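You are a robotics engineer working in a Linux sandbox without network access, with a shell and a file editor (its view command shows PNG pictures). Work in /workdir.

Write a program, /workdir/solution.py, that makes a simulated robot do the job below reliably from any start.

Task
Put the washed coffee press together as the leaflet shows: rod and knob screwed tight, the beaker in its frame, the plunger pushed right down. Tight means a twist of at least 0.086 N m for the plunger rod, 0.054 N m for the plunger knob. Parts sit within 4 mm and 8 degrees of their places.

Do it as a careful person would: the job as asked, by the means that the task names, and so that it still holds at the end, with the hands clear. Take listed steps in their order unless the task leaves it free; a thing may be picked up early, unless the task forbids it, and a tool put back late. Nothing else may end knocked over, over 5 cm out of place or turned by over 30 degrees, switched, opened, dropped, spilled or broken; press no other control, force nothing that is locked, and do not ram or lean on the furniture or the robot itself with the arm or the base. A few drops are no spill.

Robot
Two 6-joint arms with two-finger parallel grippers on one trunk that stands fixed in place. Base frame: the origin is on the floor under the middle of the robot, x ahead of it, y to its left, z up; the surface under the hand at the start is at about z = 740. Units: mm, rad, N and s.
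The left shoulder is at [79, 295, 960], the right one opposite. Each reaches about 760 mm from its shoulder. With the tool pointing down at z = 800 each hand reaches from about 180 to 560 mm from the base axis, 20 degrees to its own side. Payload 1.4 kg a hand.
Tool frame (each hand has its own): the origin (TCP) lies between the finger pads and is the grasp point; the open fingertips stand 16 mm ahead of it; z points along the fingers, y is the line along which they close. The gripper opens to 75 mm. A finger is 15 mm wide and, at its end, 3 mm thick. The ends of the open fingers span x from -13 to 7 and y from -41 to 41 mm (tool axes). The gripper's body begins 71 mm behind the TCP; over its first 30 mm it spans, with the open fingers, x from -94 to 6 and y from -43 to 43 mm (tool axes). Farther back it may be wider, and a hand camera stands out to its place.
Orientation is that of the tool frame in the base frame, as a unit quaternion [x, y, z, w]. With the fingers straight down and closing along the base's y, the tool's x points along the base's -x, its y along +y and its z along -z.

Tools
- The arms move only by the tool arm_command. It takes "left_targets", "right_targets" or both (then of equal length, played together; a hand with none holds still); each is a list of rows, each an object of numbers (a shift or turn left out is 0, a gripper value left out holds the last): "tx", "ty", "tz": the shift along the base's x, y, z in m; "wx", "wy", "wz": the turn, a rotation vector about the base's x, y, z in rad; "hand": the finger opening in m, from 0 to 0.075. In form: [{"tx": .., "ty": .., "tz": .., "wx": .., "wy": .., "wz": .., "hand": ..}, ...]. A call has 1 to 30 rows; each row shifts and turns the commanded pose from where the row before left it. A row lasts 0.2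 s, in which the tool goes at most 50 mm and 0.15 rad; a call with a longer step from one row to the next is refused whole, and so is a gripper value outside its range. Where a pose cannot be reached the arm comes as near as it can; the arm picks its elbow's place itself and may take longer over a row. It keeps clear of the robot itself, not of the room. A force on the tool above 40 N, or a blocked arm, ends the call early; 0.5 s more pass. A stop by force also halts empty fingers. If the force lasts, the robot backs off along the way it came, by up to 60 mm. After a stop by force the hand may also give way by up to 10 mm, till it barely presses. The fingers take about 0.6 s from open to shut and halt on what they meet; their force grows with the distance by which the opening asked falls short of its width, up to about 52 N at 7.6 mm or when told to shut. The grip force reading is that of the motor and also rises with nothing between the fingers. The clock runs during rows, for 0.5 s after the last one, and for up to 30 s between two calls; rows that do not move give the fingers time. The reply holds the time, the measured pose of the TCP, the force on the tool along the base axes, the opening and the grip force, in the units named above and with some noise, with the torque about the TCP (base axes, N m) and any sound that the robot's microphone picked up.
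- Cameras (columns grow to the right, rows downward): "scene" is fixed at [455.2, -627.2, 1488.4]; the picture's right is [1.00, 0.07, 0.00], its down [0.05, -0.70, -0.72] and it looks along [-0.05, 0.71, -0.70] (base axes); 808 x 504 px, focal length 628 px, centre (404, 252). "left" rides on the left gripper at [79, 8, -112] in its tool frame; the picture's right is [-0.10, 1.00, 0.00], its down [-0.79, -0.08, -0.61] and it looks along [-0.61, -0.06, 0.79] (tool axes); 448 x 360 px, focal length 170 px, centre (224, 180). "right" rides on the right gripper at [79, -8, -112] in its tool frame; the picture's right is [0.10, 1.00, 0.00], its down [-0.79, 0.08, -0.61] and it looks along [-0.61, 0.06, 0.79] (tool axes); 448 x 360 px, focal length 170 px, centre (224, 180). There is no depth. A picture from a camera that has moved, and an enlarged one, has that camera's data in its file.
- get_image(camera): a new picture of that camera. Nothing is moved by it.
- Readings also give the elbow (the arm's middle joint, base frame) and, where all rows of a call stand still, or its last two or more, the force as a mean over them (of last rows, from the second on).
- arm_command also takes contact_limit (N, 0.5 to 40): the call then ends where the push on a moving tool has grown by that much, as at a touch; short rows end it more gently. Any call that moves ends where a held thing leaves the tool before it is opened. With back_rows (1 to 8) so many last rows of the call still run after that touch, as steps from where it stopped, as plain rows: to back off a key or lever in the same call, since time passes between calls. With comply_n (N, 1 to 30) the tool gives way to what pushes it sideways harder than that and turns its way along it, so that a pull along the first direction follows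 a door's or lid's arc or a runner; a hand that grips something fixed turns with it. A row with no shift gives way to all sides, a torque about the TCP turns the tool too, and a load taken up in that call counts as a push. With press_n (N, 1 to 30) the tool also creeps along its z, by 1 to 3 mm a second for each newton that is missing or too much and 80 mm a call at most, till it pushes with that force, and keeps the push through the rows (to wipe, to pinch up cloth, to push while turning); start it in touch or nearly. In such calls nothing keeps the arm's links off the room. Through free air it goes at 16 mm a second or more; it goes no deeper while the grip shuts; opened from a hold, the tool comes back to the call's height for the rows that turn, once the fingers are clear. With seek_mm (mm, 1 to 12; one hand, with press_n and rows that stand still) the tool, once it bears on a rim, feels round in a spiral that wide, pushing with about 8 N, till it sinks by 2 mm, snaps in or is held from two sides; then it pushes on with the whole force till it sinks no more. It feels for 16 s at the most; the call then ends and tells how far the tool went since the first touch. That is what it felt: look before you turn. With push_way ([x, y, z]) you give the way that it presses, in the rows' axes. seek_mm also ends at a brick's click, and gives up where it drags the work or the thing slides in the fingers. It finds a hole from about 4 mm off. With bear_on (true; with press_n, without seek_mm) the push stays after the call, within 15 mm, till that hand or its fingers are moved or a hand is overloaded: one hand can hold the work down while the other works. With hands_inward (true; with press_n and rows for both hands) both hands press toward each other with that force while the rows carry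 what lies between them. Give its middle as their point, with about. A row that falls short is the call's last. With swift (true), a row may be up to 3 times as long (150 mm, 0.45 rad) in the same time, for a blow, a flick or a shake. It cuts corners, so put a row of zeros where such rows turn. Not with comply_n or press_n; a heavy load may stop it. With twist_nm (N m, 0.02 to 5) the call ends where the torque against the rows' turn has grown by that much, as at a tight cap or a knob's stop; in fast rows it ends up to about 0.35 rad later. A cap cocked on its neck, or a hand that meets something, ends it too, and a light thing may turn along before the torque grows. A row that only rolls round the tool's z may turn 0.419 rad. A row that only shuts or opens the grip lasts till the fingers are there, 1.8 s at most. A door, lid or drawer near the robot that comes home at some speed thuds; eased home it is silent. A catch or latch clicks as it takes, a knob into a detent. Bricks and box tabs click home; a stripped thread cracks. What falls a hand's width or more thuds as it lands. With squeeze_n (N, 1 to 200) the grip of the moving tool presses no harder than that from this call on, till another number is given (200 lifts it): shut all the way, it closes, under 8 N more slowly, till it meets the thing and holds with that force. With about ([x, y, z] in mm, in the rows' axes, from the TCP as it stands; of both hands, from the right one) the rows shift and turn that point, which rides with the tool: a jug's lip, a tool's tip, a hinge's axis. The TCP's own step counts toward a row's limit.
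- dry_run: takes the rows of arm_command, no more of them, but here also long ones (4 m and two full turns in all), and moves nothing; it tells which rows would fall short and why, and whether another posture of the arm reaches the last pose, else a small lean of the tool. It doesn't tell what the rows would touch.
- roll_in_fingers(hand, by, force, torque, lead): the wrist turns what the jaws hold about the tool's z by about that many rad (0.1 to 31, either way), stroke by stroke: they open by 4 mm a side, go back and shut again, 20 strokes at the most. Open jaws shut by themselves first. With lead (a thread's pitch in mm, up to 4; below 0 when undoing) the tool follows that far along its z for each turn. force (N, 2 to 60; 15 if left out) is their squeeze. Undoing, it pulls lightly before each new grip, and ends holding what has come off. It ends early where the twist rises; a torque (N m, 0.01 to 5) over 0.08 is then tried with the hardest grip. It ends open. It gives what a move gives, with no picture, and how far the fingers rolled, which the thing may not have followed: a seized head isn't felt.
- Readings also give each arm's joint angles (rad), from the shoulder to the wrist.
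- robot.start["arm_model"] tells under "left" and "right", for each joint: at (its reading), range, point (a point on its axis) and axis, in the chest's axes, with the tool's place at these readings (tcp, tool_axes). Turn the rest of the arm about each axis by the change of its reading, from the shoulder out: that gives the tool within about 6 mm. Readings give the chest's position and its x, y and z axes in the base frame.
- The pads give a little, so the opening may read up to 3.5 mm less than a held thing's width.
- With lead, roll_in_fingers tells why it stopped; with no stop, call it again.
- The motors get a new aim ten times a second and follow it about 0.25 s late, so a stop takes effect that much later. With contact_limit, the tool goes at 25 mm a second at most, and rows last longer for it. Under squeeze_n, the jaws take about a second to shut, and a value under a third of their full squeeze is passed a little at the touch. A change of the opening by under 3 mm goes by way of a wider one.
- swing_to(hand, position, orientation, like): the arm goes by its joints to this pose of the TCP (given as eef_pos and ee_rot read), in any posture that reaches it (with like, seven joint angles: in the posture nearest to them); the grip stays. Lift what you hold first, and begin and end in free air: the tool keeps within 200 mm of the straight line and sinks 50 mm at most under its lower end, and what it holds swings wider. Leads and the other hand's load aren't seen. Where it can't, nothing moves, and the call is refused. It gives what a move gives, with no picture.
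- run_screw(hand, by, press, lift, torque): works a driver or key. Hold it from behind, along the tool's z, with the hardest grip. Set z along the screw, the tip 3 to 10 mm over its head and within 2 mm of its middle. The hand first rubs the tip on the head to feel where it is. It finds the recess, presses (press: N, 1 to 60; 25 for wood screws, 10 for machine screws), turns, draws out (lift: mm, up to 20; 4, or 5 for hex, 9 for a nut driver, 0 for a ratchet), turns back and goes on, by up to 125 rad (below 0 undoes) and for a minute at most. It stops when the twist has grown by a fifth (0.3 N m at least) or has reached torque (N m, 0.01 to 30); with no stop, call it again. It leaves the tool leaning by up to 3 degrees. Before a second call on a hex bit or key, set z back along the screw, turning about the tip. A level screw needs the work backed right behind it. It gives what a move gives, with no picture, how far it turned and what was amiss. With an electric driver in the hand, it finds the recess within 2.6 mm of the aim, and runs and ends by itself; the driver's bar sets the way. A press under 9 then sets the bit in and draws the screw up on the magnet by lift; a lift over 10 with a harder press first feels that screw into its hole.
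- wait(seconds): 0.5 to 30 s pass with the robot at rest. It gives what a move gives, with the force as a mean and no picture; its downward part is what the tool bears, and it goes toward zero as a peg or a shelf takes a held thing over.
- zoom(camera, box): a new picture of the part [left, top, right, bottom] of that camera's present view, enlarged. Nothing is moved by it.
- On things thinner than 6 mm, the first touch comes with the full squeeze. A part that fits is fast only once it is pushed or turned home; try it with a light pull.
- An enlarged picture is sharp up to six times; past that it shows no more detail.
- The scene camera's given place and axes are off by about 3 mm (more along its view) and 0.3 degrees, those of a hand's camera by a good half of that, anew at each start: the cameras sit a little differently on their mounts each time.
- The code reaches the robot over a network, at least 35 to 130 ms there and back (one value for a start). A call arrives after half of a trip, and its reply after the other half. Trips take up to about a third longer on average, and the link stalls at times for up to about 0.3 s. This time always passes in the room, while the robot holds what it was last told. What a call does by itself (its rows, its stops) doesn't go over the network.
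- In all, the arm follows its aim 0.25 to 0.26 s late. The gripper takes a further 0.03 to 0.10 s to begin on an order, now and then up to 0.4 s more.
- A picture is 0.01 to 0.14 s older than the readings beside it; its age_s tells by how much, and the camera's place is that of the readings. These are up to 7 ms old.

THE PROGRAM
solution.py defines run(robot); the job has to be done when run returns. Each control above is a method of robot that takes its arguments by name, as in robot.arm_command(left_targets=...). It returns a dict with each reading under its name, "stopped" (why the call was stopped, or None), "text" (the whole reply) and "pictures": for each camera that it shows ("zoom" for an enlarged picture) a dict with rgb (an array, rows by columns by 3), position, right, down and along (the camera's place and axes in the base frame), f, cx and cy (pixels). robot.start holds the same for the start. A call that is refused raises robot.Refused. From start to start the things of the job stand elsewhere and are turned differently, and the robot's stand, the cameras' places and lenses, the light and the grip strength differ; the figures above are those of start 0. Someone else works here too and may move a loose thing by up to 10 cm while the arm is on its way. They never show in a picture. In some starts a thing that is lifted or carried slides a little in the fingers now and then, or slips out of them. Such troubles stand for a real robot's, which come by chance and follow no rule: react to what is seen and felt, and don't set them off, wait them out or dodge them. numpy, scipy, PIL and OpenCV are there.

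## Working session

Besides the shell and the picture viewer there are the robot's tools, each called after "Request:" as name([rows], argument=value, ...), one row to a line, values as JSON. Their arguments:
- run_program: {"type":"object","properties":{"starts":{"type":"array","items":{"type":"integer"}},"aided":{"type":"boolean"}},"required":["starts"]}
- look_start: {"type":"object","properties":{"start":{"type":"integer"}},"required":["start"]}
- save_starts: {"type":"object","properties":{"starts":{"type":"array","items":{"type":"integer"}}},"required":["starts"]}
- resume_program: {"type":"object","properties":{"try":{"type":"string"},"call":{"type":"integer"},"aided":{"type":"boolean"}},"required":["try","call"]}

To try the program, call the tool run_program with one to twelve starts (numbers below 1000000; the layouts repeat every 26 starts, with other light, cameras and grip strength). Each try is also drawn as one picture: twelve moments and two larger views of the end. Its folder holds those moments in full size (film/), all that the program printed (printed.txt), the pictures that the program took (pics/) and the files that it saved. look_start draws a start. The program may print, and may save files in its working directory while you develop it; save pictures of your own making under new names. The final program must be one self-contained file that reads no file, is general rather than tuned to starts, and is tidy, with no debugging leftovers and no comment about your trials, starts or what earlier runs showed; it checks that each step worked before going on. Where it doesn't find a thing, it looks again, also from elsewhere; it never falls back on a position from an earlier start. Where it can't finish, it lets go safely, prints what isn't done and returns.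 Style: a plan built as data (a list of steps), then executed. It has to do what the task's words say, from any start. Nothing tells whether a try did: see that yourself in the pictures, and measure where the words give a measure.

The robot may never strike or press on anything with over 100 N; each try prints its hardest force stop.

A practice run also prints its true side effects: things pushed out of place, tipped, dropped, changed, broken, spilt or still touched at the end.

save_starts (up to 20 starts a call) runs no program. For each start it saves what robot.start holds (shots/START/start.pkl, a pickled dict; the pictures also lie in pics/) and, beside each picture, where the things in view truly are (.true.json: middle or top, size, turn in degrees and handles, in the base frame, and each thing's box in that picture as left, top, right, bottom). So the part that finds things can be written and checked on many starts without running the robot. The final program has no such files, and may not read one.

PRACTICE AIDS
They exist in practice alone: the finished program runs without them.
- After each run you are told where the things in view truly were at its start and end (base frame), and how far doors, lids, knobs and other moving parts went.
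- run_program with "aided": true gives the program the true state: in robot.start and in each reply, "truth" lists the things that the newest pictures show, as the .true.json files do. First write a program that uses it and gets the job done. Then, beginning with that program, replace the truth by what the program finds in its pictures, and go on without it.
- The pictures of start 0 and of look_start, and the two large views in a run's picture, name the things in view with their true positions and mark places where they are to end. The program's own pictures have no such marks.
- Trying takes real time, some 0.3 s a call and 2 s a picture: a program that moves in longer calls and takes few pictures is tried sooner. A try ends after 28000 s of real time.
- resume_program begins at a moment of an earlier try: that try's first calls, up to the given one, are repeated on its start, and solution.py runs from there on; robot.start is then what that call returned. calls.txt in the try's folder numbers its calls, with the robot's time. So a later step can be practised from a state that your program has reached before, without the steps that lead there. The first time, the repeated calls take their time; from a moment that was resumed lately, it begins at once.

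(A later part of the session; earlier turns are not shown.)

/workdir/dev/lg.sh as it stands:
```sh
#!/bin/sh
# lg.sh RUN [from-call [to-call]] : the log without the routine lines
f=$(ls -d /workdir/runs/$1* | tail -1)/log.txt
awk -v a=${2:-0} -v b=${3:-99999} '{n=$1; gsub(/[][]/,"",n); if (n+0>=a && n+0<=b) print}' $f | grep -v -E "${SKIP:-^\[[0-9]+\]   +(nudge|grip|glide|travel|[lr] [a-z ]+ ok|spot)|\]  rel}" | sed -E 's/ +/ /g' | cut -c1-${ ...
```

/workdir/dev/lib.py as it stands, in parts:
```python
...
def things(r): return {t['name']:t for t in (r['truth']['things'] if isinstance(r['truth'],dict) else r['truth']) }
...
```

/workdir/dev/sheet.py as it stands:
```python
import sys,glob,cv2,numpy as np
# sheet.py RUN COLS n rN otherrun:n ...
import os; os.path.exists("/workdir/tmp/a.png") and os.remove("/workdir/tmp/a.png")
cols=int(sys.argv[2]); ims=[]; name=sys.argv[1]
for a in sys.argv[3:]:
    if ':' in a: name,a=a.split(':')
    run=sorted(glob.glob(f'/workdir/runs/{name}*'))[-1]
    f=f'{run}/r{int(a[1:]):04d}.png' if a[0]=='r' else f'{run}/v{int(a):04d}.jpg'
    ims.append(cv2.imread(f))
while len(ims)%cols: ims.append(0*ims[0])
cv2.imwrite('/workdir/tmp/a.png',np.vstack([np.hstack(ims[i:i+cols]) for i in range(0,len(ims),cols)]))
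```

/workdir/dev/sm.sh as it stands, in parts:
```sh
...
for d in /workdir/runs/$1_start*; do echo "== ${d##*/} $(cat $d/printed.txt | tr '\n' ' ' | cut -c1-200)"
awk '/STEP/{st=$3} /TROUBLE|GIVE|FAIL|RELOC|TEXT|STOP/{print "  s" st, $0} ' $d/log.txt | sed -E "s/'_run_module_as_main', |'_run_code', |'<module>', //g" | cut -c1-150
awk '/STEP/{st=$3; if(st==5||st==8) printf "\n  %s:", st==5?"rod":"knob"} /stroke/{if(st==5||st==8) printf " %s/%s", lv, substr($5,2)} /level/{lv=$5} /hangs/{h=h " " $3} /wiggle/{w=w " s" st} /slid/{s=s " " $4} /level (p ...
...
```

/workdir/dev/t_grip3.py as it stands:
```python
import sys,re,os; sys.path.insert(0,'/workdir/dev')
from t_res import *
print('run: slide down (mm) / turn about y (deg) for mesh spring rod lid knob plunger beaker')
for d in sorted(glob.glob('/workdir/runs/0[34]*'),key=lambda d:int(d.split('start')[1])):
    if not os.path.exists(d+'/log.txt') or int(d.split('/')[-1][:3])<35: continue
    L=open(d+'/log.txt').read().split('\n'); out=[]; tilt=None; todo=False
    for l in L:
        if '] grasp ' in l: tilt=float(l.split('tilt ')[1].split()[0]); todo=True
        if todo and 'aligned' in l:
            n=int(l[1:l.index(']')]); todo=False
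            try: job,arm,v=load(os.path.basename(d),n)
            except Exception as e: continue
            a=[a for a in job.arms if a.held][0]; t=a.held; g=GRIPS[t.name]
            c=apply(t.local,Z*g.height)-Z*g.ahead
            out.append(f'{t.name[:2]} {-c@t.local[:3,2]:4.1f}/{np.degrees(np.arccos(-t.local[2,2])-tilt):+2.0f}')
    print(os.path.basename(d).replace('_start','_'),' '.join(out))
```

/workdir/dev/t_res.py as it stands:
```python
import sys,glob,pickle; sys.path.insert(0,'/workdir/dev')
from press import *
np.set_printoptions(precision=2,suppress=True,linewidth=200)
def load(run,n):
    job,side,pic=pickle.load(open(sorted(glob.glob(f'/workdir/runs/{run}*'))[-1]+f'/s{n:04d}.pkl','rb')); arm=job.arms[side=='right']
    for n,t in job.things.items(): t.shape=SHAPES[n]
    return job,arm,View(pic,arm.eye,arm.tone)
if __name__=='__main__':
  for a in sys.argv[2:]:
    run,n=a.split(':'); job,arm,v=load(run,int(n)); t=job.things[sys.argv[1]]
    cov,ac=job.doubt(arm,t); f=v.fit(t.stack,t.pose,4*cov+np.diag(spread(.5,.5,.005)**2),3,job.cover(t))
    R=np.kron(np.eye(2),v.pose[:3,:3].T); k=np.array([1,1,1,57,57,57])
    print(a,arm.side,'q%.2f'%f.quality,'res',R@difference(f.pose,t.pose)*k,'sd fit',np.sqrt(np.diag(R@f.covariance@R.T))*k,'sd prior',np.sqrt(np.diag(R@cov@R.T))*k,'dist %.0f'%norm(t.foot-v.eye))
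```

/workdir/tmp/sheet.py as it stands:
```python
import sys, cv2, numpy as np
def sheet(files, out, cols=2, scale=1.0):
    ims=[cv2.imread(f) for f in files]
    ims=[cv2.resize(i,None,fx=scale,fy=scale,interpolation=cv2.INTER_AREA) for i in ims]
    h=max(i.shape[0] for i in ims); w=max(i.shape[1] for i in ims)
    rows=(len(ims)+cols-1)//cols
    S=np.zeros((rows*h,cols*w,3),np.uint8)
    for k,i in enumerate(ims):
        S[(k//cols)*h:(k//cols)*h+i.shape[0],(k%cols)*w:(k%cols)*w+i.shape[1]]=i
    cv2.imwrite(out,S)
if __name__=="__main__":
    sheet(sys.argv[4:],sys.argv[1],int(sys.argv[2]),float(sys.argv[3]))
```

```bash
cd /workdir; SKIP='nudge| ok |spot . \[\]|NO - ' W=150 dev/lg.sh 045_start158 60 300 | grep -v -E "\] (glide|grip)" | head -120
```

```text
[60] travel r [337.6 -17.4 822.2] miss [ 2.4 -0.2 1.2 0.2 -0.4 -0.2]
[70] STOP stopped in row 12 (right hand): the held thing left the tool; the commanded pose is now the measured one
[71] TROUBLE the right arm stopped in row 12 (right hand): the held thing left the tool; the commanded pose is now the measured one ['first', 'experim
[71] EXP DROP mesh disc off 0 the right arm stopped in row 12 (right hand): the held thing left the tool; the commanded pose is now the measured one
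[71] RECOVER
[78] travel l [ 310. 140. 1010.] miss [-0.5 1.1 2.5 0.1 0. -0. ]
[79] l knob NO q0.68 n90 s5.9 sd0.4 
[79] spot l [('knob', 379, -112, 0.9), ('spring', 430, 10, 0.8), ('lid', 327, -344, 0.7), ('frame', 525, -171, 0.7)]
[83] travel r [ 310. -140. 1010.] miss [-1.4 -0.5 -0.3 -0.3 0.3 -0.1]
[84] spot r [('frame', 525, -171, 1.6), ('lid', 327, -344, 1.5)]
[84] spot r [('beaker', 458, -305, 0.8)]
[85] spot r [('spring', 430, 10, 1.7), ('knob', 380, -112, 1.7)]
[85] spot r [('mesh d', 331, -95, 0.9), ('cross ', 307, -117, 0.8)]
[88] travel l [ 340. 200. 1010.] miss [-0.9 -2.2 -0.1 -0.3 -0.2 -0.3]
[89] l cross NO q0.20 n61 s-1.0 sd3.1 
[89] spot l [('frame', 526, -170, 2.5), ('spring', 430, 11, 2.6), ('mesh d', 331, -95, 1.6), ('knob', 380, -112, 2.4)]
[93] travel r [ 340. -200. 1010.] miss [ 2.1 0.1 1.2 0.1 -0.2 0.3]
[94] spot r [('frame', 526, -170, 3.4), ('beaker', 459, -304, 1.7)]
[95] spot r [('spring', 430, 11, 3.6)]
[95] spot r [('rod', 507, 33, 1.0)]
[95] grasp spring plate right tilt 0.40 [41.5 47.9 86.9 24.4 9.8 24.2]
[97] travel r [426.6 10.1 822.9] miss [ 1.8 0.7 2. 0.4 -0.1 0.1]
[108] travel r [ 303.3 -118. 799.3] miss [ 2.2 0.8 -0.9 0.1 -0.1 -0.2]
[110] travel r [425.7 9.7 797.1] miss [-0.6 -0.7 1.6 -0.1 -0. 0.2]
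[112] travel r [ 303.3 -118. 799.3] miss [ 1.4 -0.2 -1.2 -0.1 -0.1 -0.3]
[114] travel r [425.7 9.7 797.1] miss [-0.3 -0.8 2.4 -0.1 -0.1 0.2]
[115] EXP spring plate off 0 right tilt 0.40 57.9 57.9 [ 0.4 -0.1 10.6]
[117] descend 4.0
[120] grasp spring plate right tilt 0.55 [ 41.3 42.3 100.9 5.7 5.6 9.2]
[122] travel r [426.2 9. 822.2] miss [ 3. 0.4 1. 0.4 -0.1 -0.3]
[131] travel r [ 303. -118.3 797.8] miss [ 1.9 0.1 0.3 0.2 -0.2 -0.3]
[133] travel r [426.3 9. 797.1] miss [ 0.3 -0.6 2. 0. -0.3 -0.1]
[135] travel r [ 303. -118.3 797.8] miss [ 1.3 0.9 0.4 0.2 -0. -0.1]
[137] travel r [426.3 9. 797.1] miss [-0.6 0. 2.1 0.2 0. 0.3]
[138] r spring NO q0.25 n315 s-1.0 sd1.7 
[138] EXP spring plate off 15 right tilt 0.55 56.0 55.5 [0.7 0. 9.4]
[149] descend 4.0
[152] grasp spring plate right tilt 0.40 [41.5 48. 86.7 24.5 9.8 24.2]
[154] travel r [427. 10.2 822.8] miss [-0.3 0.5 3.2 0.3 -0.4 0.1]
[169] travel r [ 302.6 -118.6 797.8] miss [ 0.9 1.4 -1.6 -0.1 -0. -0. ]
[171] travel r [426.8 10.6 796.1] miss [ 1.8 1.1 2.6 0.1 -0.1 -0.2]
[173] travel r [ 302.6 -118.6 797.8] miss [ 1.7 -0.3 -0.3 0. -0.1 -0. ]
[175] travel r [426.8 10.6 796.1] miss [-0.9 -0.8 3.2 0.1 -0.1 0.3]
[176] EXP spring plate off 0 right tilt 0.39 58.2 57.9 [-0.6 -0.2 10.7]
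[180] descend 4.0
[183] grasp spring plate right tilt 0.55 [ 41.2 42.7 100.1 6.1 5.6 9.2]
[185] travel r [428.3 10.3 822.2] miss [ 2.4 -0.7 1.5 0.2 -0.3 -0.1]
[195] travel r [ 302.6 -118.5 798. ] miss [ 3.2 0.9 1. 0.2 -0.2 0.1]
[197] travel r [428. 10.2 797.3] miss [-0.5 0.3 0.4 0.1 0. -0.1]
[199] travel r [ 302.6 -118.5 798. ] miss [-0.2 1.2 0.7 0.1 0.1 0. ]
[201] travel r [428. 10.2 797.3] miss [-1.5 -0.6 -1.4 -0. 0.1 -0. ]
[202] EXP spring plate off 15 right tilt 0.55 56.9 56.9 [ 0.3 -0. 9.8]
[205] descend 4.0
[208] STEP 2 lay the mesh disc on the cross plate t 500.9 06:30:36
[208] grasp mesh disc right tilt 0.26 [ 37.3 29.7 122.6 12.8 1.7 6.6]
[210] travel r [328.1 -96.1 811.9] miss [-0.1 -0.6 0.5 0.1 -0.1 -0. ]
[228] grasp mesh disc right tilt 0.26 [ 37.4 29.7 122.5 13.2 3.3 12.7]
[230] travel r [327.7 -95.7 812.1] miss [ 0.3 -0.6 2. -0.2 -0.1 -0.1]
[232] r mesh d NO q0.14 n106 s-1.0 sd1.5 
[232] RELOCATE mesh disc
[233] r mesh d NO q0.24 n96 s-1.0 sd4.7 
[233] TROUBLE the mesh disc is not where it was ['<module>', 'stack', 'insert', 'present', 'pick', 'relocate']
[233] RECOVER
[241] travel l [ 310. 140. 1010.] miss [-0.7 -1.6 0.9 -0.1 0.1 0.1]
[242] l spring NO q0.54 n334 s6.5 sd2.3 
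[242] l lid NO q0.23 n113 s-1.0 sd0.8 
[242] l knob NO q0.63 n77 s13.6 sd0.4 
[242] l frame NO q0.40 n119 s13.3 sd0.7 
[242] spot l [('mesh d', 432, 15, 0.8), ('spring', 421, 24, 0.8), ('frame', 512, -157, 0.7), ('lid', 319, -327, 0.7)]
[243] l rod NO q0.06 n20 s-1.0 sd0.5 
[246] travel r [ 310. -140. 1010.] miss [-3.6 -1.5 0.2 -0.5 0.7 -0.2]
[247] r cross NO q0.23 n210 s-1.0 sd2.0 
[247] r lid NO q0.22 n111 s-1.0 sd2.1 
[247] r frame NO q0.24 n205 s-1.0 sd1.2 
[247] spot r [('frame', 524, -169, 0.9), ('lid', 327, -344, 0.8)]
[247] spot r [('beaker', 458, -304, 0.8)]
[248] r cross NO q0.20 n314 s-1.0 sd0.4 
[248] r spring NO q0.59 n334 s9.7 sd0.8 
[248] r rod NO q0.50 n78 s7.0 sd0.5 
[248] spot r [('mesh d', 427, 19, 1.6)]
[248] spot r [('cross ', 311, -126, 0.7), ('knob', 380, -112, 0.7)]
[251] travel l [ 340. 200. 1010.] miss [ 0.6 -2.2 0.6 0. -0.2 -0.5]
[252] l cross NO q0.23 n83 s-1.0 sd2.9 
[252] l spring NO q0.22 n334 s-1.0 sd1.0 
[252] spot l [('frame', 524, -169, 1.8), ('mesh d', 427, 19, 2.3)]
[256] travel r [ 340. -200. 1010.] miss [ 0.2 -0.1 -0.2 -0.1 -0.3 0.2]
[257] spot r [('frame', 525, -169, 2.6), ('beaker', 458, -304, 1.8)]
[258] r spring NO q0.24 n304 s-1.0 sd0.8 
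[258] r rod NO q0.54 n206 s5.0 sd0.6 
[258] spot r [('rod', 505, 36, 1.0)]
[258] grasp mesh disc right tilt 0.26 [ 40.7 60.7 61. 60.7 -14.7 -99.3]
[261] travel r [429.3 17.5 821.1] miss [-0.7 0. 3.2 0.3 -0.1 0.2]
[271] travel r [ 309.4 -127.9 797.6] miss [ 1.2 0.1 1.1 0.1 -0.2 0.2]
[274] travel l [283.1 38. 938.5] miss [-0.6 -0.7 0.6 -0.2 -0.1 0.1]
[276] l mesh d NO q0.35 n36 s5.8 sd1.2 
[276] refit mesh disc False [0. 0. 0.]
[277] rel [-2.7 -0.5 28.9] lean [-0.7 1. ]
[279] l cross NO q0.30 n172 s-1.0 sd0.2 
[279] l mesh d NO q0.46 n33 s6.0 sd1.3 
[279] refit mesh disc False [0. 0. 0.]
[280] rel [ 4.9 3.4 11.1] lean [0.1 0.4]
[282] l cross NO q0.30 n172 s-1.0 sd0.2 
[282] l mesh d NO q0.34 n34 s6.7 sd0.9 
[282] refit mesh disc False [0. 0. 0.]
[283] rel [ 5.9 4. 11.3] lean [-0.1 0.7]
[283] aligned 11.3
[284] descend 20.3
[285] l cross NO q0.28 n91 s-1.0 sd2.0 
[285] l mesh d NO q0.24 n33 s-1.0 sd1.2 
[285] refit mesh disc False [0. 0. 0.]
[286] r mesh d NO q0.32 n79 s-1.0 sd0.5 
[287] l cross NO q0.28 n91 s-1.0 sd1.1 
[287] l mesh d NO q0.19 n33 s-1.0 sd3.2 
[287] refit mesh disc False [0. 0. 0.]
[288] r cross NO q0.26 n103 s-1.0 sd0.7 
[288] r mesh d NO q0.29 n81 s-1.0 sd3.0 
[289] l cross NO q0.26 n94 s-1.0 sd3.2 
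[289] l mesh d NO q0.20 n32 s-1.0 sd4.4 
[289] refit mesh disc False [0. 0. 0.]
[290] r cross NO q0.28 n102 s-1.0 sd3.1 
```

```bash
cd /workdir; SKIP='nudge|spot . \[\]|NO - ' W=150 dev/lg.sh 045_start158 208 236; python3 dev/sheet.py 045_start158 3 85 212 214 232 233 248
```

```text
[208] glide r miss [-0.4 0. 0.1 -0.2 0.2 -0.1]
[208] STEP 2 lay the mesh disc on the cross plate t 500.9 06:30:36
[208] grasp mesh disc right tilt 0.26 [ 37.3 29.7 122.6 12.8 1.7 6.6]
[210] travel r [328.1 -96.1 811.9] miss [-0.1 -0.6 0.5 0.1 -0.1 -0. ]
[211] grip r 75.0 -> 75.2
[212] r mesh d ok q0.63 n106 s1.2 sd1.5 [-0.1 0.1 0.1]
[213] glide r miss [-0.5 -0.5 -0.9 -0.1 0. 0.1]
[214] r mesh d ok q0.63 n106 s0.7 sd1.4 [-0.1 0. 0.1]
[215] glide r miss [-1.8 -1.4 -4.6 -0.1 0.4 -0.2]
[216] glide r miss [-1.3 -2.2 -4.4 -0.4 0.2 -0.2]
[217] glide r miss [-1.5 -2.1 -4.3 -0.5 0.2 -0.1]
[218] glide r miss [-1.6 -2. -4.3 -0.5 0.2 -0.1]
[225] glide r miss [ 0.7 -1.2 -7.6 -0.4 -0.4 -0.1]
[226] grip r 0 -> 0.2
[227] grip r 75.0 -> 74.7
[228] glide r miss [ 0.6 -0.1 -0.7 -0.2 -0.1 0. ]
[228] grasp mesh disc right tilt 0.26 [ 37.4 29.7 122.5 13.2 3.3 12.7]
[230] travel r [327.7 -95.7 812.1] miss [ 0.3 -0.6 2. -0.2 -0.1 -0.1]
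[231] grip r 75.0 -> 74.7
[232] r mesh d NO q0.14 n106 s-1.0 sd1.5 
[232] RELOCATE mesh disc
[233] r mesh d NO q0.24 n96 s-1.0 sd4.7 
[233] TROUBLE the mesh disc is not where it was ['<module>', 'stack', 'insert', 'present', 'pick', 'relocate']
[233] RECOVER
[235] grip l 75.0 -> 75.2
```

View /workdir/tmp/a.png

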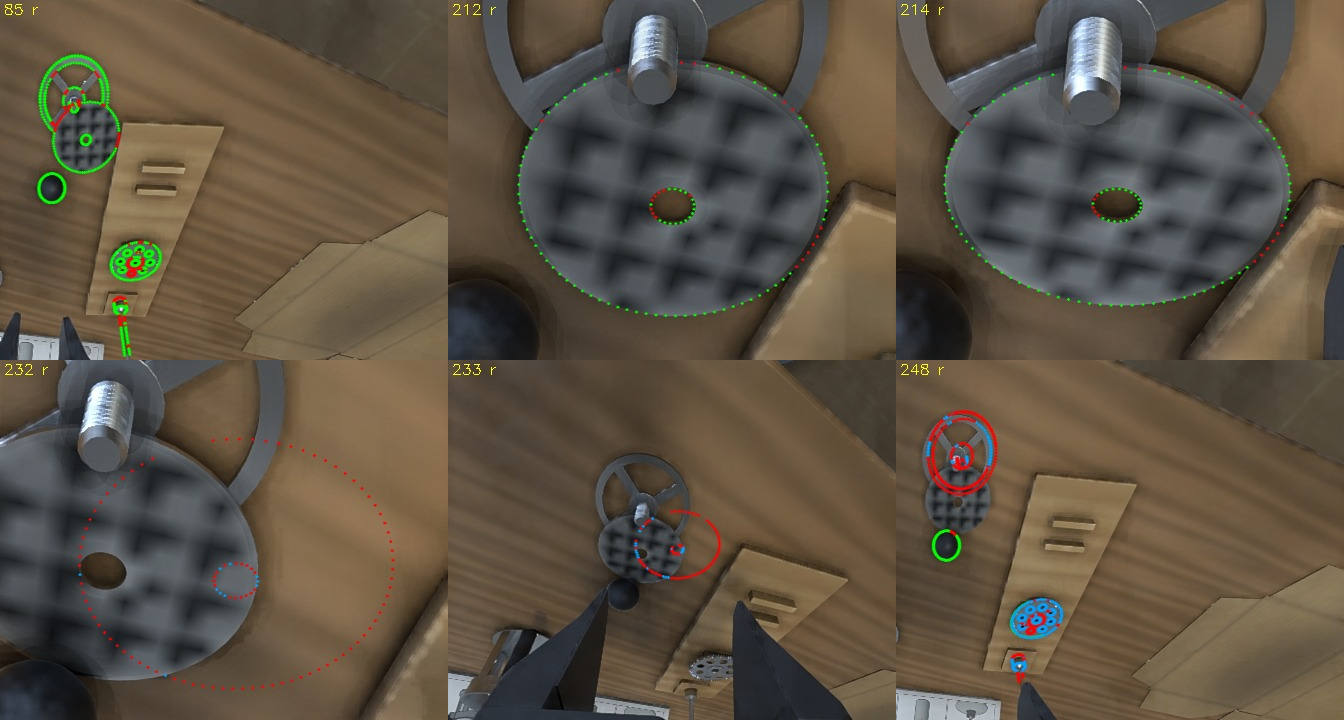

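```bash
cd /workdir; SKIP='nudge|spot . \[\]|NO - ' W=150 dev/lg.sh 045_start158 241 243; echo; SKIP='nudge| ok |spot . \[\]|NO - ' W=150 dev/lg.sh 045_start162 76 330 | grep -v -E "\] (grip)" | grep -v -E "glide . miss \[ ?-?[012]\.[0-9]? +-?[012]\.[0-9]? +-?[012]\." | head -90; python3 - <<'E'
import json
for t in json.load(open('/workdir/shots/0/pics/000_scene.true.json'))['things']:
    if 'board' in t['name'] or 'mesh' in t['name']: print(t)
E
```

```text
[241] travel l [ 310. 140. 1010.] miss [-0.7 -1.6 0.9 -0.1 0.1 0.1]
[242] l cross ok q0.42 n306 s4.5 sd2.6 [-0.1 -0.1 0. ]
[242] l mesh d ok q0.65 n96 s3.0 sd4.0 [ 5.3 -9.5 0.1]
[242] l spring NO q0.54 n334 s6.5 sd2.3 
[242] l rod ok q0.49 n135 s3.8 sd1.2 [ 0.5 0. -0. ]
[242] l lid NO q0.23 n113 s-1.0 sd0.8 
[242] l knob NO q0.63 n77 s13.6 sd0.4 
[242] l frame NO q0.40 n119 s13.3 sd0.7 
[242] l beaker ok q0.37 n87 s4.2 sd0.8 [-0.1 -0.1 0. ]
[242] spot l [('mesh d', 432, 15, 0.8), ('spring', 421, 24, 0.8), ('frame', 512, -157, 0.7), ('lid', 319, -327, 0.7)]
[243] l rod NO q0.06 n20 s-1.0 sd0.5 

[78] STOP stopped in row 10 (right hand): the held thing left the tool; the commanded pose is now the measured one
[79] TROUBLE the right arm stopped in row 10 (right hand): the held thing left the tool; the commanded pose is now the measured one ['first', 'experim
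[79] EXP DROP mesh disc off 0 the right arm stopped in row 10 (right hand): the held thing left the tool; the commanded pose is now the measured one
[79] RECOVER
[86] travel l [ 310. 140. 1010.] miss [-0.3 -0.9 3.5 0.1 0. 0. ]
[87] l mesh d NO q0.21 n110 s-1.0 sd30.1 
[87] spot l [('spring', 432, 68, 1.1), ('frame', 476, -104, 1.0), ('lid', 335, -233, 1.0), ('cross ', 314, -59, 1.0), ('mesh d', 265, -4, 1.0), ('knob
[91] travel r [ 310. -140. 1010.] miss [-1.1 -1.3 2.9 0.1 -0.2 0.3]
[92] spot r [('lid', 334, -233, 2.0), ('frame', 476, -104, 2.0), ('knob', 330, -326, 1.8)]
[92] spot r [('beaker', 479, -317, 0.9)]
[93] spot r [('cross ', 314, -59, 2.0), ('mesh d', 266, -5, 2.0), ('spring', 432, 68, 2.0), ('frame', 476, -103, 3.0)]
[96] travel l [ 340. 200. 1010.] miss [ 1.1 -3. 1.6 -0.3 -0.1 -0.5]
[97] spot l [('spring', 431, 68, 3.1), ('frame', 476, -104, 4.0), ('cross ', 314, -59, 2.8)]
[97] spot l [('rod', 511, 74, 1.0)]
[98] grasp spring plate left tilt 0.55 [-34.9 35.5 113.3 2. -12.3 -20.9]
[100] travel l [426.5 68.8 822.1] miss [-0.2 -0.6 2. -0.5 -0.4 -0.4]
[111] glide l miss [-3.7 2.6 -1.7 0.3 0.4 0. ]
[112] STOP stopped in row 8 (left hand): the held thing left the tool; the commanded pose is now the measured one
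[113] TROUBLE the left arm stopped in row 8 (left hand): the held thing left the tool; the commanded pose is now the measured one ['first', 'experimen
[113] EXP DROP spring plate off 15 the left arm stopped in row 8 (left hand): the held thing left the tool; the commanded pose is now the measured one
[113] RECOVER
[119] travel l [ 310. 140. 1010.] miss [-0.1 -1. 2.3 0.1 -0.1 0.2]
[120] l spring NO q0.18 n334 s-1.0 sd30.0 
[120] spot l [('frame', 476, -104, 1.1), ('mesh d', 266, -6, 1.0), ('lid', 335, -233, 1.0), ('cross ', 314, -59, 1.0), ('knob', 330, -326, 0.8), ('spr
[124] travel r [ 310. -140. 1010.] miss [ 0.8 2.4 0.9 -0.1 -0.3 0.4]
[125] spot r [('lid', 335, -233, 2.0), ('frame', 476, -104, 2.1), ('knob', 330, -326, 1.7)]
[125] spot r [('beaker', 479, -318, 0.9)]
[126] spot r [('mesh d', 266, -6, 2.1), ('cross ', 314, -59, 2.0), ('frame', 476, -104, 3.1)]
[129] travel l [ 340. 200. 1010.] miss [ 0.1 -1.6 1. -0.2 -0.4 -0.3]
[130] spot l [('frame', 476, -104, 4.1), ('spring', 455, 60, 1.6), ('cross ', 314, -60, 2.8)]
[130] spot l [('rod', 511, 73, 1.0)]
[131] STEP 2 lay the mesh disc on the cross plate t 300.6 06:26:57
[131] grasp mesh disc left tilt 0.26 [-56. 34.3 114.8 16.2 2.2 8.4]
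[133] travel l [264.1 -2.8 810.1] miss [ 1.2 -1.5 -0.1 0.1 -0. 0.4]
[138] glide l miss [-2.1 2.6 -4.4 0.4 0.3 -0.3]
[139] glide l miss [-2.4 2.4 -4. 0.3 0.8 -0.1]
[140] glide l miss [-2.8 2.2 -3.8 0.3 0.7 -0.3]
[141] glide l miss [-3. 2.4 -3.8 0.3 0.8 -0.3]
[148] glide l miss [-2.6 2.3 -7.6 0.4 0.7 -0.1]
[151] grasp mesh disc left tilt 0.26 [-56.2 34.3 114.7 16.2 2.2 8.4]
[153] travel l [263.4 -3.5 810.3] miss [-1.1 -0.2 3. -0.2 -0.1 -0.1]
[164] grasp mesh disc left tilt 0.26 [-56.2 34.3 114.7 16.3 2.2 8.4]
[166] travel l [263.3 -3.7 810.4] miss [-0.2 -0.8 0.6 -0.3 0.3 0. ]
[177] grasp mesh disc left tilt 0.26 [-56.2 34.3 114.7 16.3 2.2 8.4]
[179] travel l [263.3 -3.8 810.4] miss [-0.5 -1. 1.7 -0.2 -0.1 -0.1]
[184] glide l miss [-2.2 1.3 -3.9 0.2 0.5 -0.1]
[185] glide l miss [-2.4 1.2 -3.9 0.2 0.5 -0.2]
[186] glide l miss [-2.5 1.2 -3.8 0.3 0.6 -0.2]
[187] glide l miss [-2. 1.6 -3.8 0.3 0.6 -0.1]
[193] glide l miss [ 2.4 -4.4 -0.5 -0.7 -0.7 -0.1]
[196] TROUBLE could not take the mesh disc ['_run_module_as_main', '_run_code', '<module>', 'stack', 'insert', 'present', 'pick']
[196] RECOVER
[205] travel l [ 310. 140. 1010.] miss [ 0.9 0.2 -2.3 0.2 0.6 -0.3]
[206] l mesh d NO q0.17 n110 s-1.0 sd0.4 
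[206] l rod NO q0.25 n147 s-1.0 sd0.5 
[206] spot l [('frame', 475, -104, 1.1), ('lid', 335, -234, 1.0), ('mesh d', 257, -10, 1.0), ('cross ', 313, -60, 1.0), ('knob', 330, -327, 0.9), ('sp
[207] l rod NO q0.18 n145 s-1.0 sd0.3 
[210] travel r [ 310. -140. 1010.] miss [-0.3 1.2 0.5 0.2 0.2 -0.2]
[211] spot r [('lid', 334, -234, 2.0), ('frame', 475, -104, 2.1), ('knob', 330, -327, 1.8)]
[211] spot r [('beaker', 479, -318, 0.9)]
[212] r rod NO q0.33 n110 s4.6 sd0.4 
[212] spot r [('cross ', 313, -60, 2.0), ('frame', 475, -104, 3.1), ('mesh d', 257, -11, 2.0)]
[215] travel l [ 340. 200. 1010.] miss [-2.3 -1.2 -1.6 0. 0.4 0.1]
[216] l rod NO q0.22 n206 s-1.0 sd0.5 
[216] spot l [('frame', 475, -105, 4.1), ('spring', 466, 64, 1.6), ('cross ', 313, -61, 2.7)]
[220] travel r [ 340. -200. 1010.] miss [ 1.6 0.6 1.5 0.3 -0.5 0. ]
[221] spot r [('beaker', 479, -319, 1.8)]
[222] r rod NO q0.17 n206 s-1.0 sd0.5 
[222] spot r [('frame', 475, -105, 5.2)]
[225] travel l [ 480. 130. 1080.] miss [-1.3 -0.6 -0.4 0. 0.3 0.2]
[226] l rod NO q0.21 n158 s-1.0 sd3.8 
[226] spot l [('frame', 475, -105, 6.1), ('beaker', 479, -319, 2.6)]
[230] travel r [ 480. -130. 1080.] miss [-2.7 -0.8 1. 0. -0.3 -0.1]
[232] r rod NO q0.15 n205 s-1.0 sd0.6 
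[232] spot r [('spring', 466, 64, 2.6)]
[235] travel l [ 320. 260. 1000.] miss [-1. -0.5 -0.4 -0.1 0.1 -0.2]
[236] l rod NO q0.18 n206 s-1.0 sd0.5 
[236] spot l [('frame', 474, -105, 7.1), ('spring', 466, 64, 3.5)]
[240] travel r [ 320. -260. 1000.] miss [-0.7 0.7 -1.3 -0.2 0.4 0.1]
[241] spot r [('knob', 329, -327, 2.7), ('beaker', 478, -319, 3.5)]
[242] r rod NO q0.16 n206 s-1.0 sd0.4 
[242] spot r [('lid', 333, -234, 3.1), ('frame', 474, -105, 8.1), ('beaker', 478, -318, 4.2)]
[245] travel l [330. 60. 980.] miss [-1.5 1.8 1.7 -0. -0.1 -0.2]
[246] spot l [('frame', 474, -105, 9.1), ('lid', 333, -234, 4.1), ('cross ', 312, -60, 3.7), ('knob', 329, -327, 3.6)]
[247] l rod NO q0.19 n206 s-1.0 sd0.3 
[247] spot l [('spring', 465, 65, 4.2)]
[250] travel r [330. -60. 980.] miss [-1.7 1.6 -1.6 -0.3 0.4 0.1]
[251] r rod NO q0.21 n205 s-1.0 sd0.6 
[251] spot r [('frame', 474, -105, 10.2)]
[252] r rod NO q0.21 n205 s-1.0 sd0.4 
{'name': 'mesh disc', 'centre': [283.0, 26.0, 759.0], 'size': [60.0, 60.0, 1.0], 'yaw': -48.0, 'tilt': 0, 'foot_top_z': [758.0, 759.0], 'box': [309, 272, 348, 301]}
{'name': 'drying board', 'centre': [343.0, 80.0, 749.0], 'size': [90.0, 250.0, 18.0], 'yaw': -48.0, 'tilt': 0, 'foot_top_z': [740.0, 758.0], 'box': [290, 223, 446, 324]}
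```

```bash
cd /workdir; ls runs/045_start162 | grep -E '^v0(1[3-9]|2[0-1]|[5-8])' | tr '\n' ' ' | cut -c1-700; python3 dev/sheet.py 045_start162 3 120 135 137 157 206 212
```

```text
v0130.jpg v0131.jpg v0135.jpg v0137.jpg v0155.jpg v0157.jpg v0168.jpg v0170.jpg v0181.jpg v0183.jpg v0206.jpg v0207.jpg v0211.jpg v0212.jpg v0216.jpg v0217.jpg v0500.jpg v0501.jpg v0505.jpg v0506.jpg v0510.jpg v0511.jpg v0515.jpg v0516.jpg v0520.jpg v0521.jpg v0525.jpg v0526.jpg v0530.jpg v0531.jpg v0535.jpg v0536.jpg v0540.jpg v0541.jpg v0545.jpg v0546.jpg v0550.jpg v0551.jpg v0556.jpg v0558.jpg v0572.jpg v0573.jpg v0577.jpg v0578.jpg v0582.jpg v0583.jpg v0587.jpg v0588.jpg v0592.jpg v0593.jpg v0597.jpg v0598.jpg v0602.jpg v0603.jpg v0607.jpg v0608.jpg v0612.jpg v0613.jpg v0617.jpg v0618.jpg v0622.jpg v0623.jpg v0627.jpg v0628.jpg v0632.jpg v0633.jpg v0637.jpg v0638.jpg v0642.jpg v0643.jpg 
```

View /workdir/tmp/a.png

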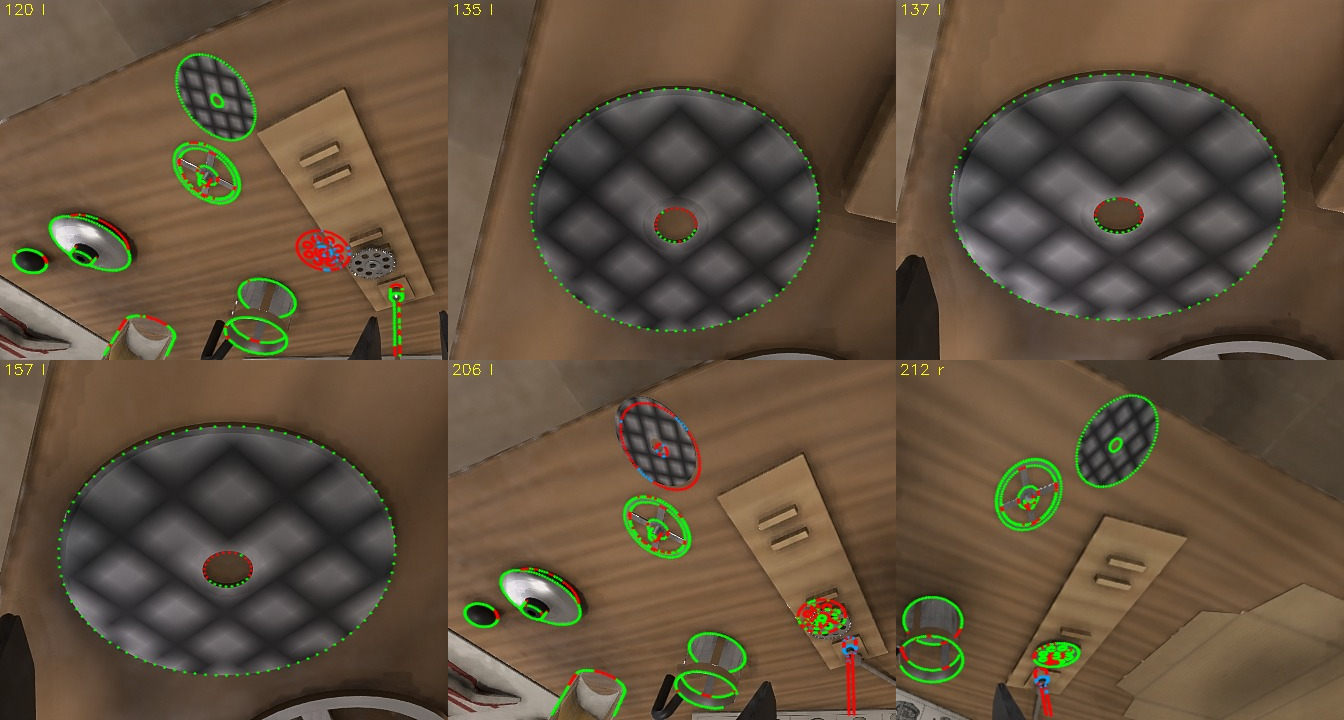

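```bash
cd /workdir; SKIP='spot . \[\]|NO - ' W=130 dev/lg.sh 045_start162 151 196 | grep -v -E "travel|grasp"; for r in 165:196:330 166:128:330 168:170:260; do IFS=: read a b c <<< "$r"; echo "== $a"; SKIP='nudge| ok |spot|NO |travel|rel |TEXT' W=110 dev/lg.sh 045_start$a $b $c | grep -v -E "glide . miss \[ ?-?[012]\.[0-9]? +-?[012]\.[0-9]? +-?[012]\.|grip . [1-9]" | head -24; done
```

```text
[151] glide l miss [-1.3 0.8 0.2 0.3 0.2 -0.1]
[154] grip l 75.0 -> 74.9
[155] l mesh d ok q0.71 n110 s1.2 sd1.6 [-0.1 -0.1 0. ]
[156] glide l miss [-1.2 1.2 -1.8 0.2 0.3 -0.1]
[157] l mesh d ok q0.66 n110 s0.7 sd1.5 [ 0. -0.1 0. ]
[158] glide l miss [-1.5 1.3 0.7 0.1 0. -0.2]
[159] nudge [0.1 6.9 3.1] [ 0.7 -0.1 -0.1 17. 10.7 0.1]
[160] nudge [-0.1 -8.8 -6. ] [-0.3 0.2 -0.2 -7.2 -4.9 -0. ]
[161] glide l miss [ 1. -0.6 -0.5 -0.4 -0.4 -0. ]
[162] grip l 0 -> 0.2
[163] grip l 75.0 -> 74.7
[164] glide l miss [-2.2 2.1 0.4 0. -0. -0.1]
[167] grip l 75.0 -> 74.7
[168] l mesh d ok q0.71 n110 s0.9 sd1.6 [-0. -0.1 0. ]
[169] glide l miss [-0. 0.1 -2.9 0.4 0.2 -0.1]
[170] l mesh d ok q0.66 n110 s0.4 sd1.4 [ 0. -0. 0.]
[171] glide l miss [-0.6 0.9 -0.7 0.2 0.1 0. ]
[172] nudge [0.1 5.1 0. ] [-0. -0.7 0.1 14.3 -0. -0. ]
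[173] nudge [-0.1 -7.9 -0. ] [-1.3 0.4 -0.4 -7.4 -1.3 -1.9]
[174] glide l miss [ 2.4 -1.1 -0.5 -0.3 -0.5 0.1]
[175] grip l 0 -> 0.1
[176] grip l 75.0 -> 74.5
[177] glide l miss [-1. 0.6 -1.4 0.1 -0.1 -0.1]
[180] grip l 75.0 -> 74.5
[181] l mesh d ok q0.70 n110 s2.4 sd1.5 [ 0. -0.1 0. ]
[182] glide l miss [-2.1 0.3 -1.7 0. 0.4 -0.2]
[183] l mesh d ok q0.67 n110 s0.8 sd1.4 [ 0. -0. -0.]
[184] glide l miss [-2.2 1.3 -3.9 0.2 0.5 -0.1]
[185] glide l miss [-2.4 1.2 -3.9 0.2 0.5 -0.2]
[186] glide l miss [-2.5 1.2 -3.8 0.3 0.6 -0.2]
[187] glide l miss [-2. 1.6 -3.8 0.3 0.6 -0.1]
[188] nudge [ 0.2 13.7 3.9] [-0.2 -0.4 -0.1 0.1 0.1 -0. ]
[189] nudge [ 0.2 14.2 3.4] [ 0.3 0. -0. -0. -0.1 0. ]
[190] nudge [ 0.2 14.3 4.3] [ 1.7 -0. 0.2 0.1 -0.3 0.1]
[191] nudge [ 0.2 14. 8.4] [ 2.4 -0.1 -0.4 1.7 1.8 0.1]
[192] nudge [ 0.2 13.3 12.1] [ 1.2 0.3 -1.4 17.3 16.4 -0.1]
[193] glide l miss [ 2.4 -4.4 -0.5 -0.7 -0.7 -0.1]
[194] grip l 0 -> 0.0
[195] grip l 75.0 -> 75.1
[196] glide l miss [-0.7 -0.4 -0.3 0.1 -0. -0.2]
[196] TROUBLE could not take the mesh disc ['_run_module_as_main', '_run_code', '<module>', 'stack', 'insert', 'present', 'pick']
[196] RECOVER
== 165
[196] STOP stopped in row 13 (left hand): the held thing left the tool; the commanded pose is now the measured
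[197] EXP DROP spring plate off 0 the left arm stopped in row 13 (left hand): the held thing left the tool; th
[197] RECOVER
[226] STEP 2 lay the mesh disc on the cross plate t 536.2 06:31:29
[226] grasp mesh disc left tilt 0.26 [-40.3 35.2 109.6 20.5 2.3 8.8]
[234] grip l 0 -> 59.9
[250] aligned 10.4
[251] descend 19.4
[253] inserted
[258] level mesh disc True 2.0 [303.6 -53.4]
[258] STEP 3 lay the spring plate on the mesh disc t 585.3 06:32:26
[258] grasp spring plate left tilt 0.26 [-43.5 46.7 89.2 34.6 11.5 50. ]
[268] grip l 0 -> 56.3
[279] refit spring plate False [0. 0. 0.]
[286] refit spring plate False [0. 0. 0.]
[287] aligned 9.0
[288] descend 18.0
[290] inserted
[295] level spring plate True 3.2 [300.9 -51.8]
[295] STEP 4 set the rod on its thread t 649.4 06:33:37
[295] grasp rod left tilt 0.55 [-25.6 38.9 78.8 30.8 -0. -0. ]
[304] grip l 0 -> 4.5
== 166
[128] STOP stopped in row 17 (left hand): the held thing left the tool; the commanded pose is now the measured
[129] EXP DROP mesh disc off 0 the left arm stopped in row 17 (left hand): the held thing left the tool; the c
[129] RECOVER
[214] TROUBLE no way to take the spring plate ['_run_module_as_main', '_run_code', '<module>', 'first', 'exper
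[214] EXP DROP spring plate off 0 no way to take the spring plate
[214] RECOVER
[298] STEP 2 lay the mesh disc on the cross plate t 795.9 06:37:29
[298] grasp mesh disc left tilt 0.26 [-42.6 44.3 93. 29.7 -7.4 -29. ]
[309] glide l miss [ 2.8 -1.2 4.3 -0.4 -0.5 0.3]
[310] grip l 0 -> 57.7
== 168
[170] STOP stopped in row 8 (left hand): the held thing left the tool; the commanded pose is now the measured 
[171] EXP DROP spring plate off 15 the left arm stopped in row 8 (left hand): the held thing left the tool; th
[171] RECOVER
[189] STEP 2 lay the mesh disc on the cross plate t 467.6 06:29:03
[189] grasp mesh disc left tilt 0.26 [ -5.4 25.8 125.9 13.4 -0.4 -1.3]
[198] grip l 0 -> 59.1
[210] aligned 10.1
[211] descend 19.1
[213] inserted
[218] level mesh disc True 2.2 [353.2 -19.5]
[218] STEP 3 lay the spring plate on the mesh disc t 516.2 06:29:48
[218] grasp spring plate left tilt 0.55 [ -4.7 34.2 116.5 -2.2 0. 0. ]
[229] grip l 0 -> 58.1
[241] aligned 10.5
[242] descend 19.5
[244] inserted
[249] level spring plate True 3.3 [349.9 -18.3]
[249] STEP 4 set the rod on its thread t 570.5 06:30:46
[249] grasp rod left tilt 0.40 [-4.9 43. 69.3 44.8 -0. -0. ]
[259] grip l 0 -> 4.3
```

```bash
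cd /workdir/dev; sed -i "s/int(d.split('\/')\[-1\]\[:3\])<35/int(d.split('\/')[-1][:3])<int(sys.argv[1])/" t_grip3.py; python3 t_grip3.py 42 2>&1 | sed -E 's/ +/ /g' | cut -c1-150; python3 - <<'E'
from t_res import *
for n in (135,137,157,170,183):
    job,arm,v=load('045_start162',n); print(n,job.things['mesh disc'].foot,job.things['mesh disc'].axis)
E
```

```text
run: slide down (mm) / turn about y (deg) for mesh spring rod lid knob plunger beaker
042_109 me 0.6/-1 sp -0.6/+0 ro 0.4/+0 li 2.8/-1 kn 1.0/+1 pl -1.7/-1 be 1.3/-1
042_110 me 1.1/-1 sp 1.1/+0 ro 1.6/+0 li 1.0/-1 kn 0.2/-2 pl -1.9/-1 be 2.6/-1 be 3.0/-1
042_113 me -0.3/-0 sp 0.6/+0 ro 1.4/+1 li 1.9/+0 kn 2.4/+1 pl 0.3/-1 be 20.5/+1 be 0.1/-1
042_115 me 0.7/+0 sp 1.2/+0 ro 2.4/+1 li 1.1/-0 kn 2.9/+1 pl -1.4/-1 be 0.8/-0 be -1.0/+1
043_116 me -0.4/-0 sp 4.4/-0 ro -0.0/+1 li 1.2/-2 kn 0.4/+1 pl 0.1/-2 pl 0.3/-1 be 2.6/+0
044_130 me 1.2/-1 sp -0.1/-0 ro 1.8/-1 li 1.0/-1 kn 2.1/+1
044_131 me 1.2/-0 sp -0.5/-0 ro 1.5/-0 li 1.0/-0 kn 0.4/-0 pl 0.4/-1 be -0.7/+0
044_132 me -0.4/+0 sp 0.7/+0 ro -0.6/+0 li 3.7/+1 kn 2.0/+1 pl -1.9/-1 be 3.6/+0
044_133 me 1.1/-0 sp -0.0/-0 ro -0.1/+0 li 1.1/-3 kn -0.4/+1 pl 0.2/-2 be 0.9/+0
044_134 me 1.1/-1 sp 0.9/-0 ro 2.2/+0 li 0.4/-2 kn 0.9/-0 pl -0.9/-1 be 2.0/+1
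043_135 me 1.3/-1 sp -0.1/-0 ro 2.1/-0 li 0.7/-0 kn 0.3/+0 pl -0.4/-1 be 1.5/-0
044_136 me 1.0/+0 sp 0.2/-1 ro 1.7/+1 li 1.1/-0 kn -0.4/-1 pl -1.5/-1 pl 0.5/-1 be 2.0/-0
044_137 me -1.6/+0 sp 0.5/-0 ro 0.7/+0 li 2.2/-2 kn 3.8/+1 pl -2.4/-2 be 0.6/-1
044_138 me -0.5/-0 sp 0.6/+0 ro 1.7/+1 li 3.6/-1 kn -0.7/+0 pl -0.1/-1 be -0.3/-1
044_139 me 0.3/-0
044_140 me 0.8/+0 sp 0.6/+1 ro 0.7/+0 li 0.5/-1 kn -0.0/+0 pl -0.8/-2 be 1.1/+0
044_141 me 0.4/+0 sp 1.6/+0 ro 1.0/+1 li 0.4/-1 kn 2.1/+1 pl -2.8/-1 be 2.8/-1
044_142 me 0.5/-0 sp 0.3/-0 ro 1.3/+0 li 1.0/-2 kn -0.4/+0 pl -0.1/-2 be 1.2/+0
045_156 me 0.2/-1 sp 1.5/+1 ro 0.8/+0 li 1.1/-1 kn 1.3/+0 pl -1.1/-0 be -3.4/-1
045_157 me 0.1/-0 sp 1.1/-0 ro -0.9/-0 li 0.3/-2 kn 0.7/+0 pl 0.6/-1 be -0.0/+0
045_158 me -0.2/+4
045_160 me 0.1/-0 sp 1.6/-1 ro 1.6/-1 li 0.9/+0 kn 0.7/+0 pl -0.3/-1 be 0.7/-0
045_161 me 0.9/-0 sp -0.4/-0 ro 0.7/+0 li 1.7/-1 kn 0.5/+0 pl -0.8/-2 be 1.5/-0
045_162 
045_163 me 1.6/-1 sp 1.1/-1 ro -0.4/-0 li 3.0/-0 kn -0.1/+1 pl -0.3/-1 be 0.5/-0
045_164 me 0.1/-1 sp 0.3/-0 ro 0.1/+0 li 0.9/-2 kn 1.7/+9 pl -0.4/-1 be 0.0/-1
045_165 me 0.6/-0 sp 7.4/+16 ro 1.2/+0 li 1.5/-1 kn 1.4/+1 pl -0.5/-1 be -0.5/-1
045_166 me 3.3/-8 sp 2.0/-0 ro -0.5/-1 li -0.3/-0 kn 0.8/-0 pl -1.1/-2 be 1.3/+1
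045_167 me 0.2/-0 sp 1.5/-1 ro 1.8/+1 li 0.7/-1 kn -0.1/-0 pl -1.8/-1 be -0.1/-0
045_168 me -0.5/-0 sp -0.3/-0 ro 2.4/+0 li 0.8/-1 kn 1.8/+1 pl -1.0/-1 be 0.3/-1
135 [265.72  -6.27 740.13] [ 0.   -0.01  1.  ]
137 [265.04  -6.84 740.25] [ 0.   -0.01  1.  ]
157 [264.94  -7.1  740.34] [ 0.   -0.01  1.  ]
170 [264.93  -7.22 740.38] [ 0.01 -0.01  1.  ]
183 [264.96  -7.33 740.4 ] [ 0.01 -0.    1.  ]
```

```bash
cd /workdir; SKIP='nudge| ok |spot . \[\]|NO - |travel|rel ' W=170 dev/lg.sh 045_start165 455 560 | grep -v -E "glide . miss \[ ?-?[012]\.[0-9]? +-?[012]\.[0-9]? +-?[012]\.|grip . [1-9]" | head -40; echo; SKIP='nudge|spot . \[\]|NO - ' W=170 dev/lg.sh 045_start156 738 756 | head -30; for s in 157 160 161 163 164 166 167 168; do echo "== $s"; grep -E "TROUBLE|RELOC|TEXT" runs/045_start$s/log.txt | sed -E "s/'_run_module_as_main', |'_run_code', |'<module>', //g" | cut -c1-170; done
```

```text
[458] level rod True 7.1 [287.7 -63.4]
[458] STEP 6 slide the lid onto the rod t 948.5 06:38:59
[458] grasp lid left tilt 0.55 [-46.7 44.6 92.4 14.7 14.6 25.1]
[465] glide l miss [-1.3 0.4 -3.1 0. 0.3 -0.1]
[468] grip l 0 -> 17.3
[470] STOP stopped in row 9 (left hand): the held thing left the tool; the commanded pose is now the measured one
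[471] RECOVER
[478] spot l [('lid', 363, -98, 1.1), ('cross ', 289, -63, 0.7), ('frame', 478, -258, 0.7)]
[483] spot r [('frame', 478, -258, 1.7), ('lid', 363, -98, 1.9)]
[483] spot r [('knob', 416, -362, 0.9), ('beaker', 315, -266, 0.9)]
[484] spot r [('lid', 363, -97, 3.0), ('cross ', 289, -63, 1.4)]
[484] grasp lid right tilt 0.55 [ 32.3 21.4 133.9 -6.5 -5.3 -8.6]
[495] grip r 0 -> 17.9
[511] l cross NO q0.31 n51 s-1.0 sd0.5 
[512] aligned 8.7
[513] descend 21.7
[515] inserted
[516] slid to 47.0 -0.2
[521] level lid True 12.7 [288.5 -65. ]
[521] STEP 7 set the knob on its thread t 1060.8 06:41:00
[521] grasp knob right tilt 0.26 [ -9.8 32.7 116.2 16.2 0. 0. ]
[533] grip r 0 -> 25.7
[559] aligned 9.3
[560] descend 14.8

[738] r plunge ok q0.72 n92 s0.9 sd0.8 [-0.1 0. -0.1]
[738] rel [ 1.5 1.2 -1.9] lean [-0.3 -0.8]
[739] descend 6.0
[740] l beaker ok q0.59 n94 s2.3 sd2.0 [ 0. 0. -0.]
[740] l plunge ok q0.37 n286 s0.9 sd2.8 [-0.2 0.3 0. ]
[741] r plunge ok q0.71 n92 s0.7 sd0.8 [-0.1 0. -0.1]
[741] rel [ 1.8 1.7 -1.6] lean [-0.3 -0.6]
[742] wiggle
[743] l beaker NO q0.24 n171 s-1.0 sd2.0 
[743] l plunge ok q0.34 n211 s3.1 sd2.9 [ 1.8 -0.4 3.6]
[744] r beaker NO q0.13 n30 s-1.0 sd2.5 
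[744] r plunge ok q0.51 n83 s1.1 sd0.8 [-0.1 -0. -0. ]
[744] rel [-10.2 -10.9 -26.1] lean [ 1.1 -3. ]
[744] inserted
[745] STOP stopped in row 23 (right hand): the arm was blocked; the commanded pose is now the measured one
[746] TROUBLE the right arm stopped in row 23 (right hand): the arm was blocked; the commanded pose is now the measured one ['<module>', 'sink_plunger', 'slide', 'lower',
[746] slid to 5.6 0.3
[748] grip r 44.6 -> 44.6
[749] glide r miss [ 0.1 0.5 1.5 -0. 0. -0. ]
[750] l beaker NO q0.20 n194 s-1.0 sd3.2 
[750] l plunge NO q0.23 n103 s-1.0 sd3.3 
[751] r beaker NO q0.26 n96 s-1.0 sd3.7 
[751] r plunge NO q0.55 n126 s5.7 sd3.8 
[751] level plunger False 3.0 [635.9 7. ]
[754] travel l [569.5 31.7 955.6] miss [ 0.4 -0. 6.3 -0.2 -0.7 -0. ]
[755] l beaker ok q0.43 n206 s3.4 sd5.9 [-11.8 -7.2 -0. ]
[755] l plunge ok q0.60 n109 s0.9 sd2.2 [-0.1 0.1 -1.7]
[755] level plunger True 1.3 [623.9 -0.2]
[755] STEP 11 stand the beaker in its frame t 1412.8 06:47:20
[755] grasp beaker right tilt 1.22 [ 28. 54.6 92.1 -36.7 0. 0. ]
== 157
[30] RELOCATE cross plate
== 160
== 161
[644] TROUBLE the knob has not caught the thread ['start_thread']
== 163
== 164
[43] RELOCATE cross plate
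[645] TROUBLE could not line the knob up ['start_thread', 'dip', 'align']
== 166
[129] TROUBLE the left arm stopped in row 17 (left hand): the held thing left the tool; the commanded pose is now the measured one ['first', 'experiment', 'carry', 'trave
[214] TROUBLE no way to take the spring plate ['first', 'experiment', 'pick', 'choose_grasp']
== 167
== 168
[171] TROUBLE the left arm stopped in row 8 (left hand): the held thing left the tool; the commanded pose is now the measured one ['first', 'experiment', 'carry', 'travel
```

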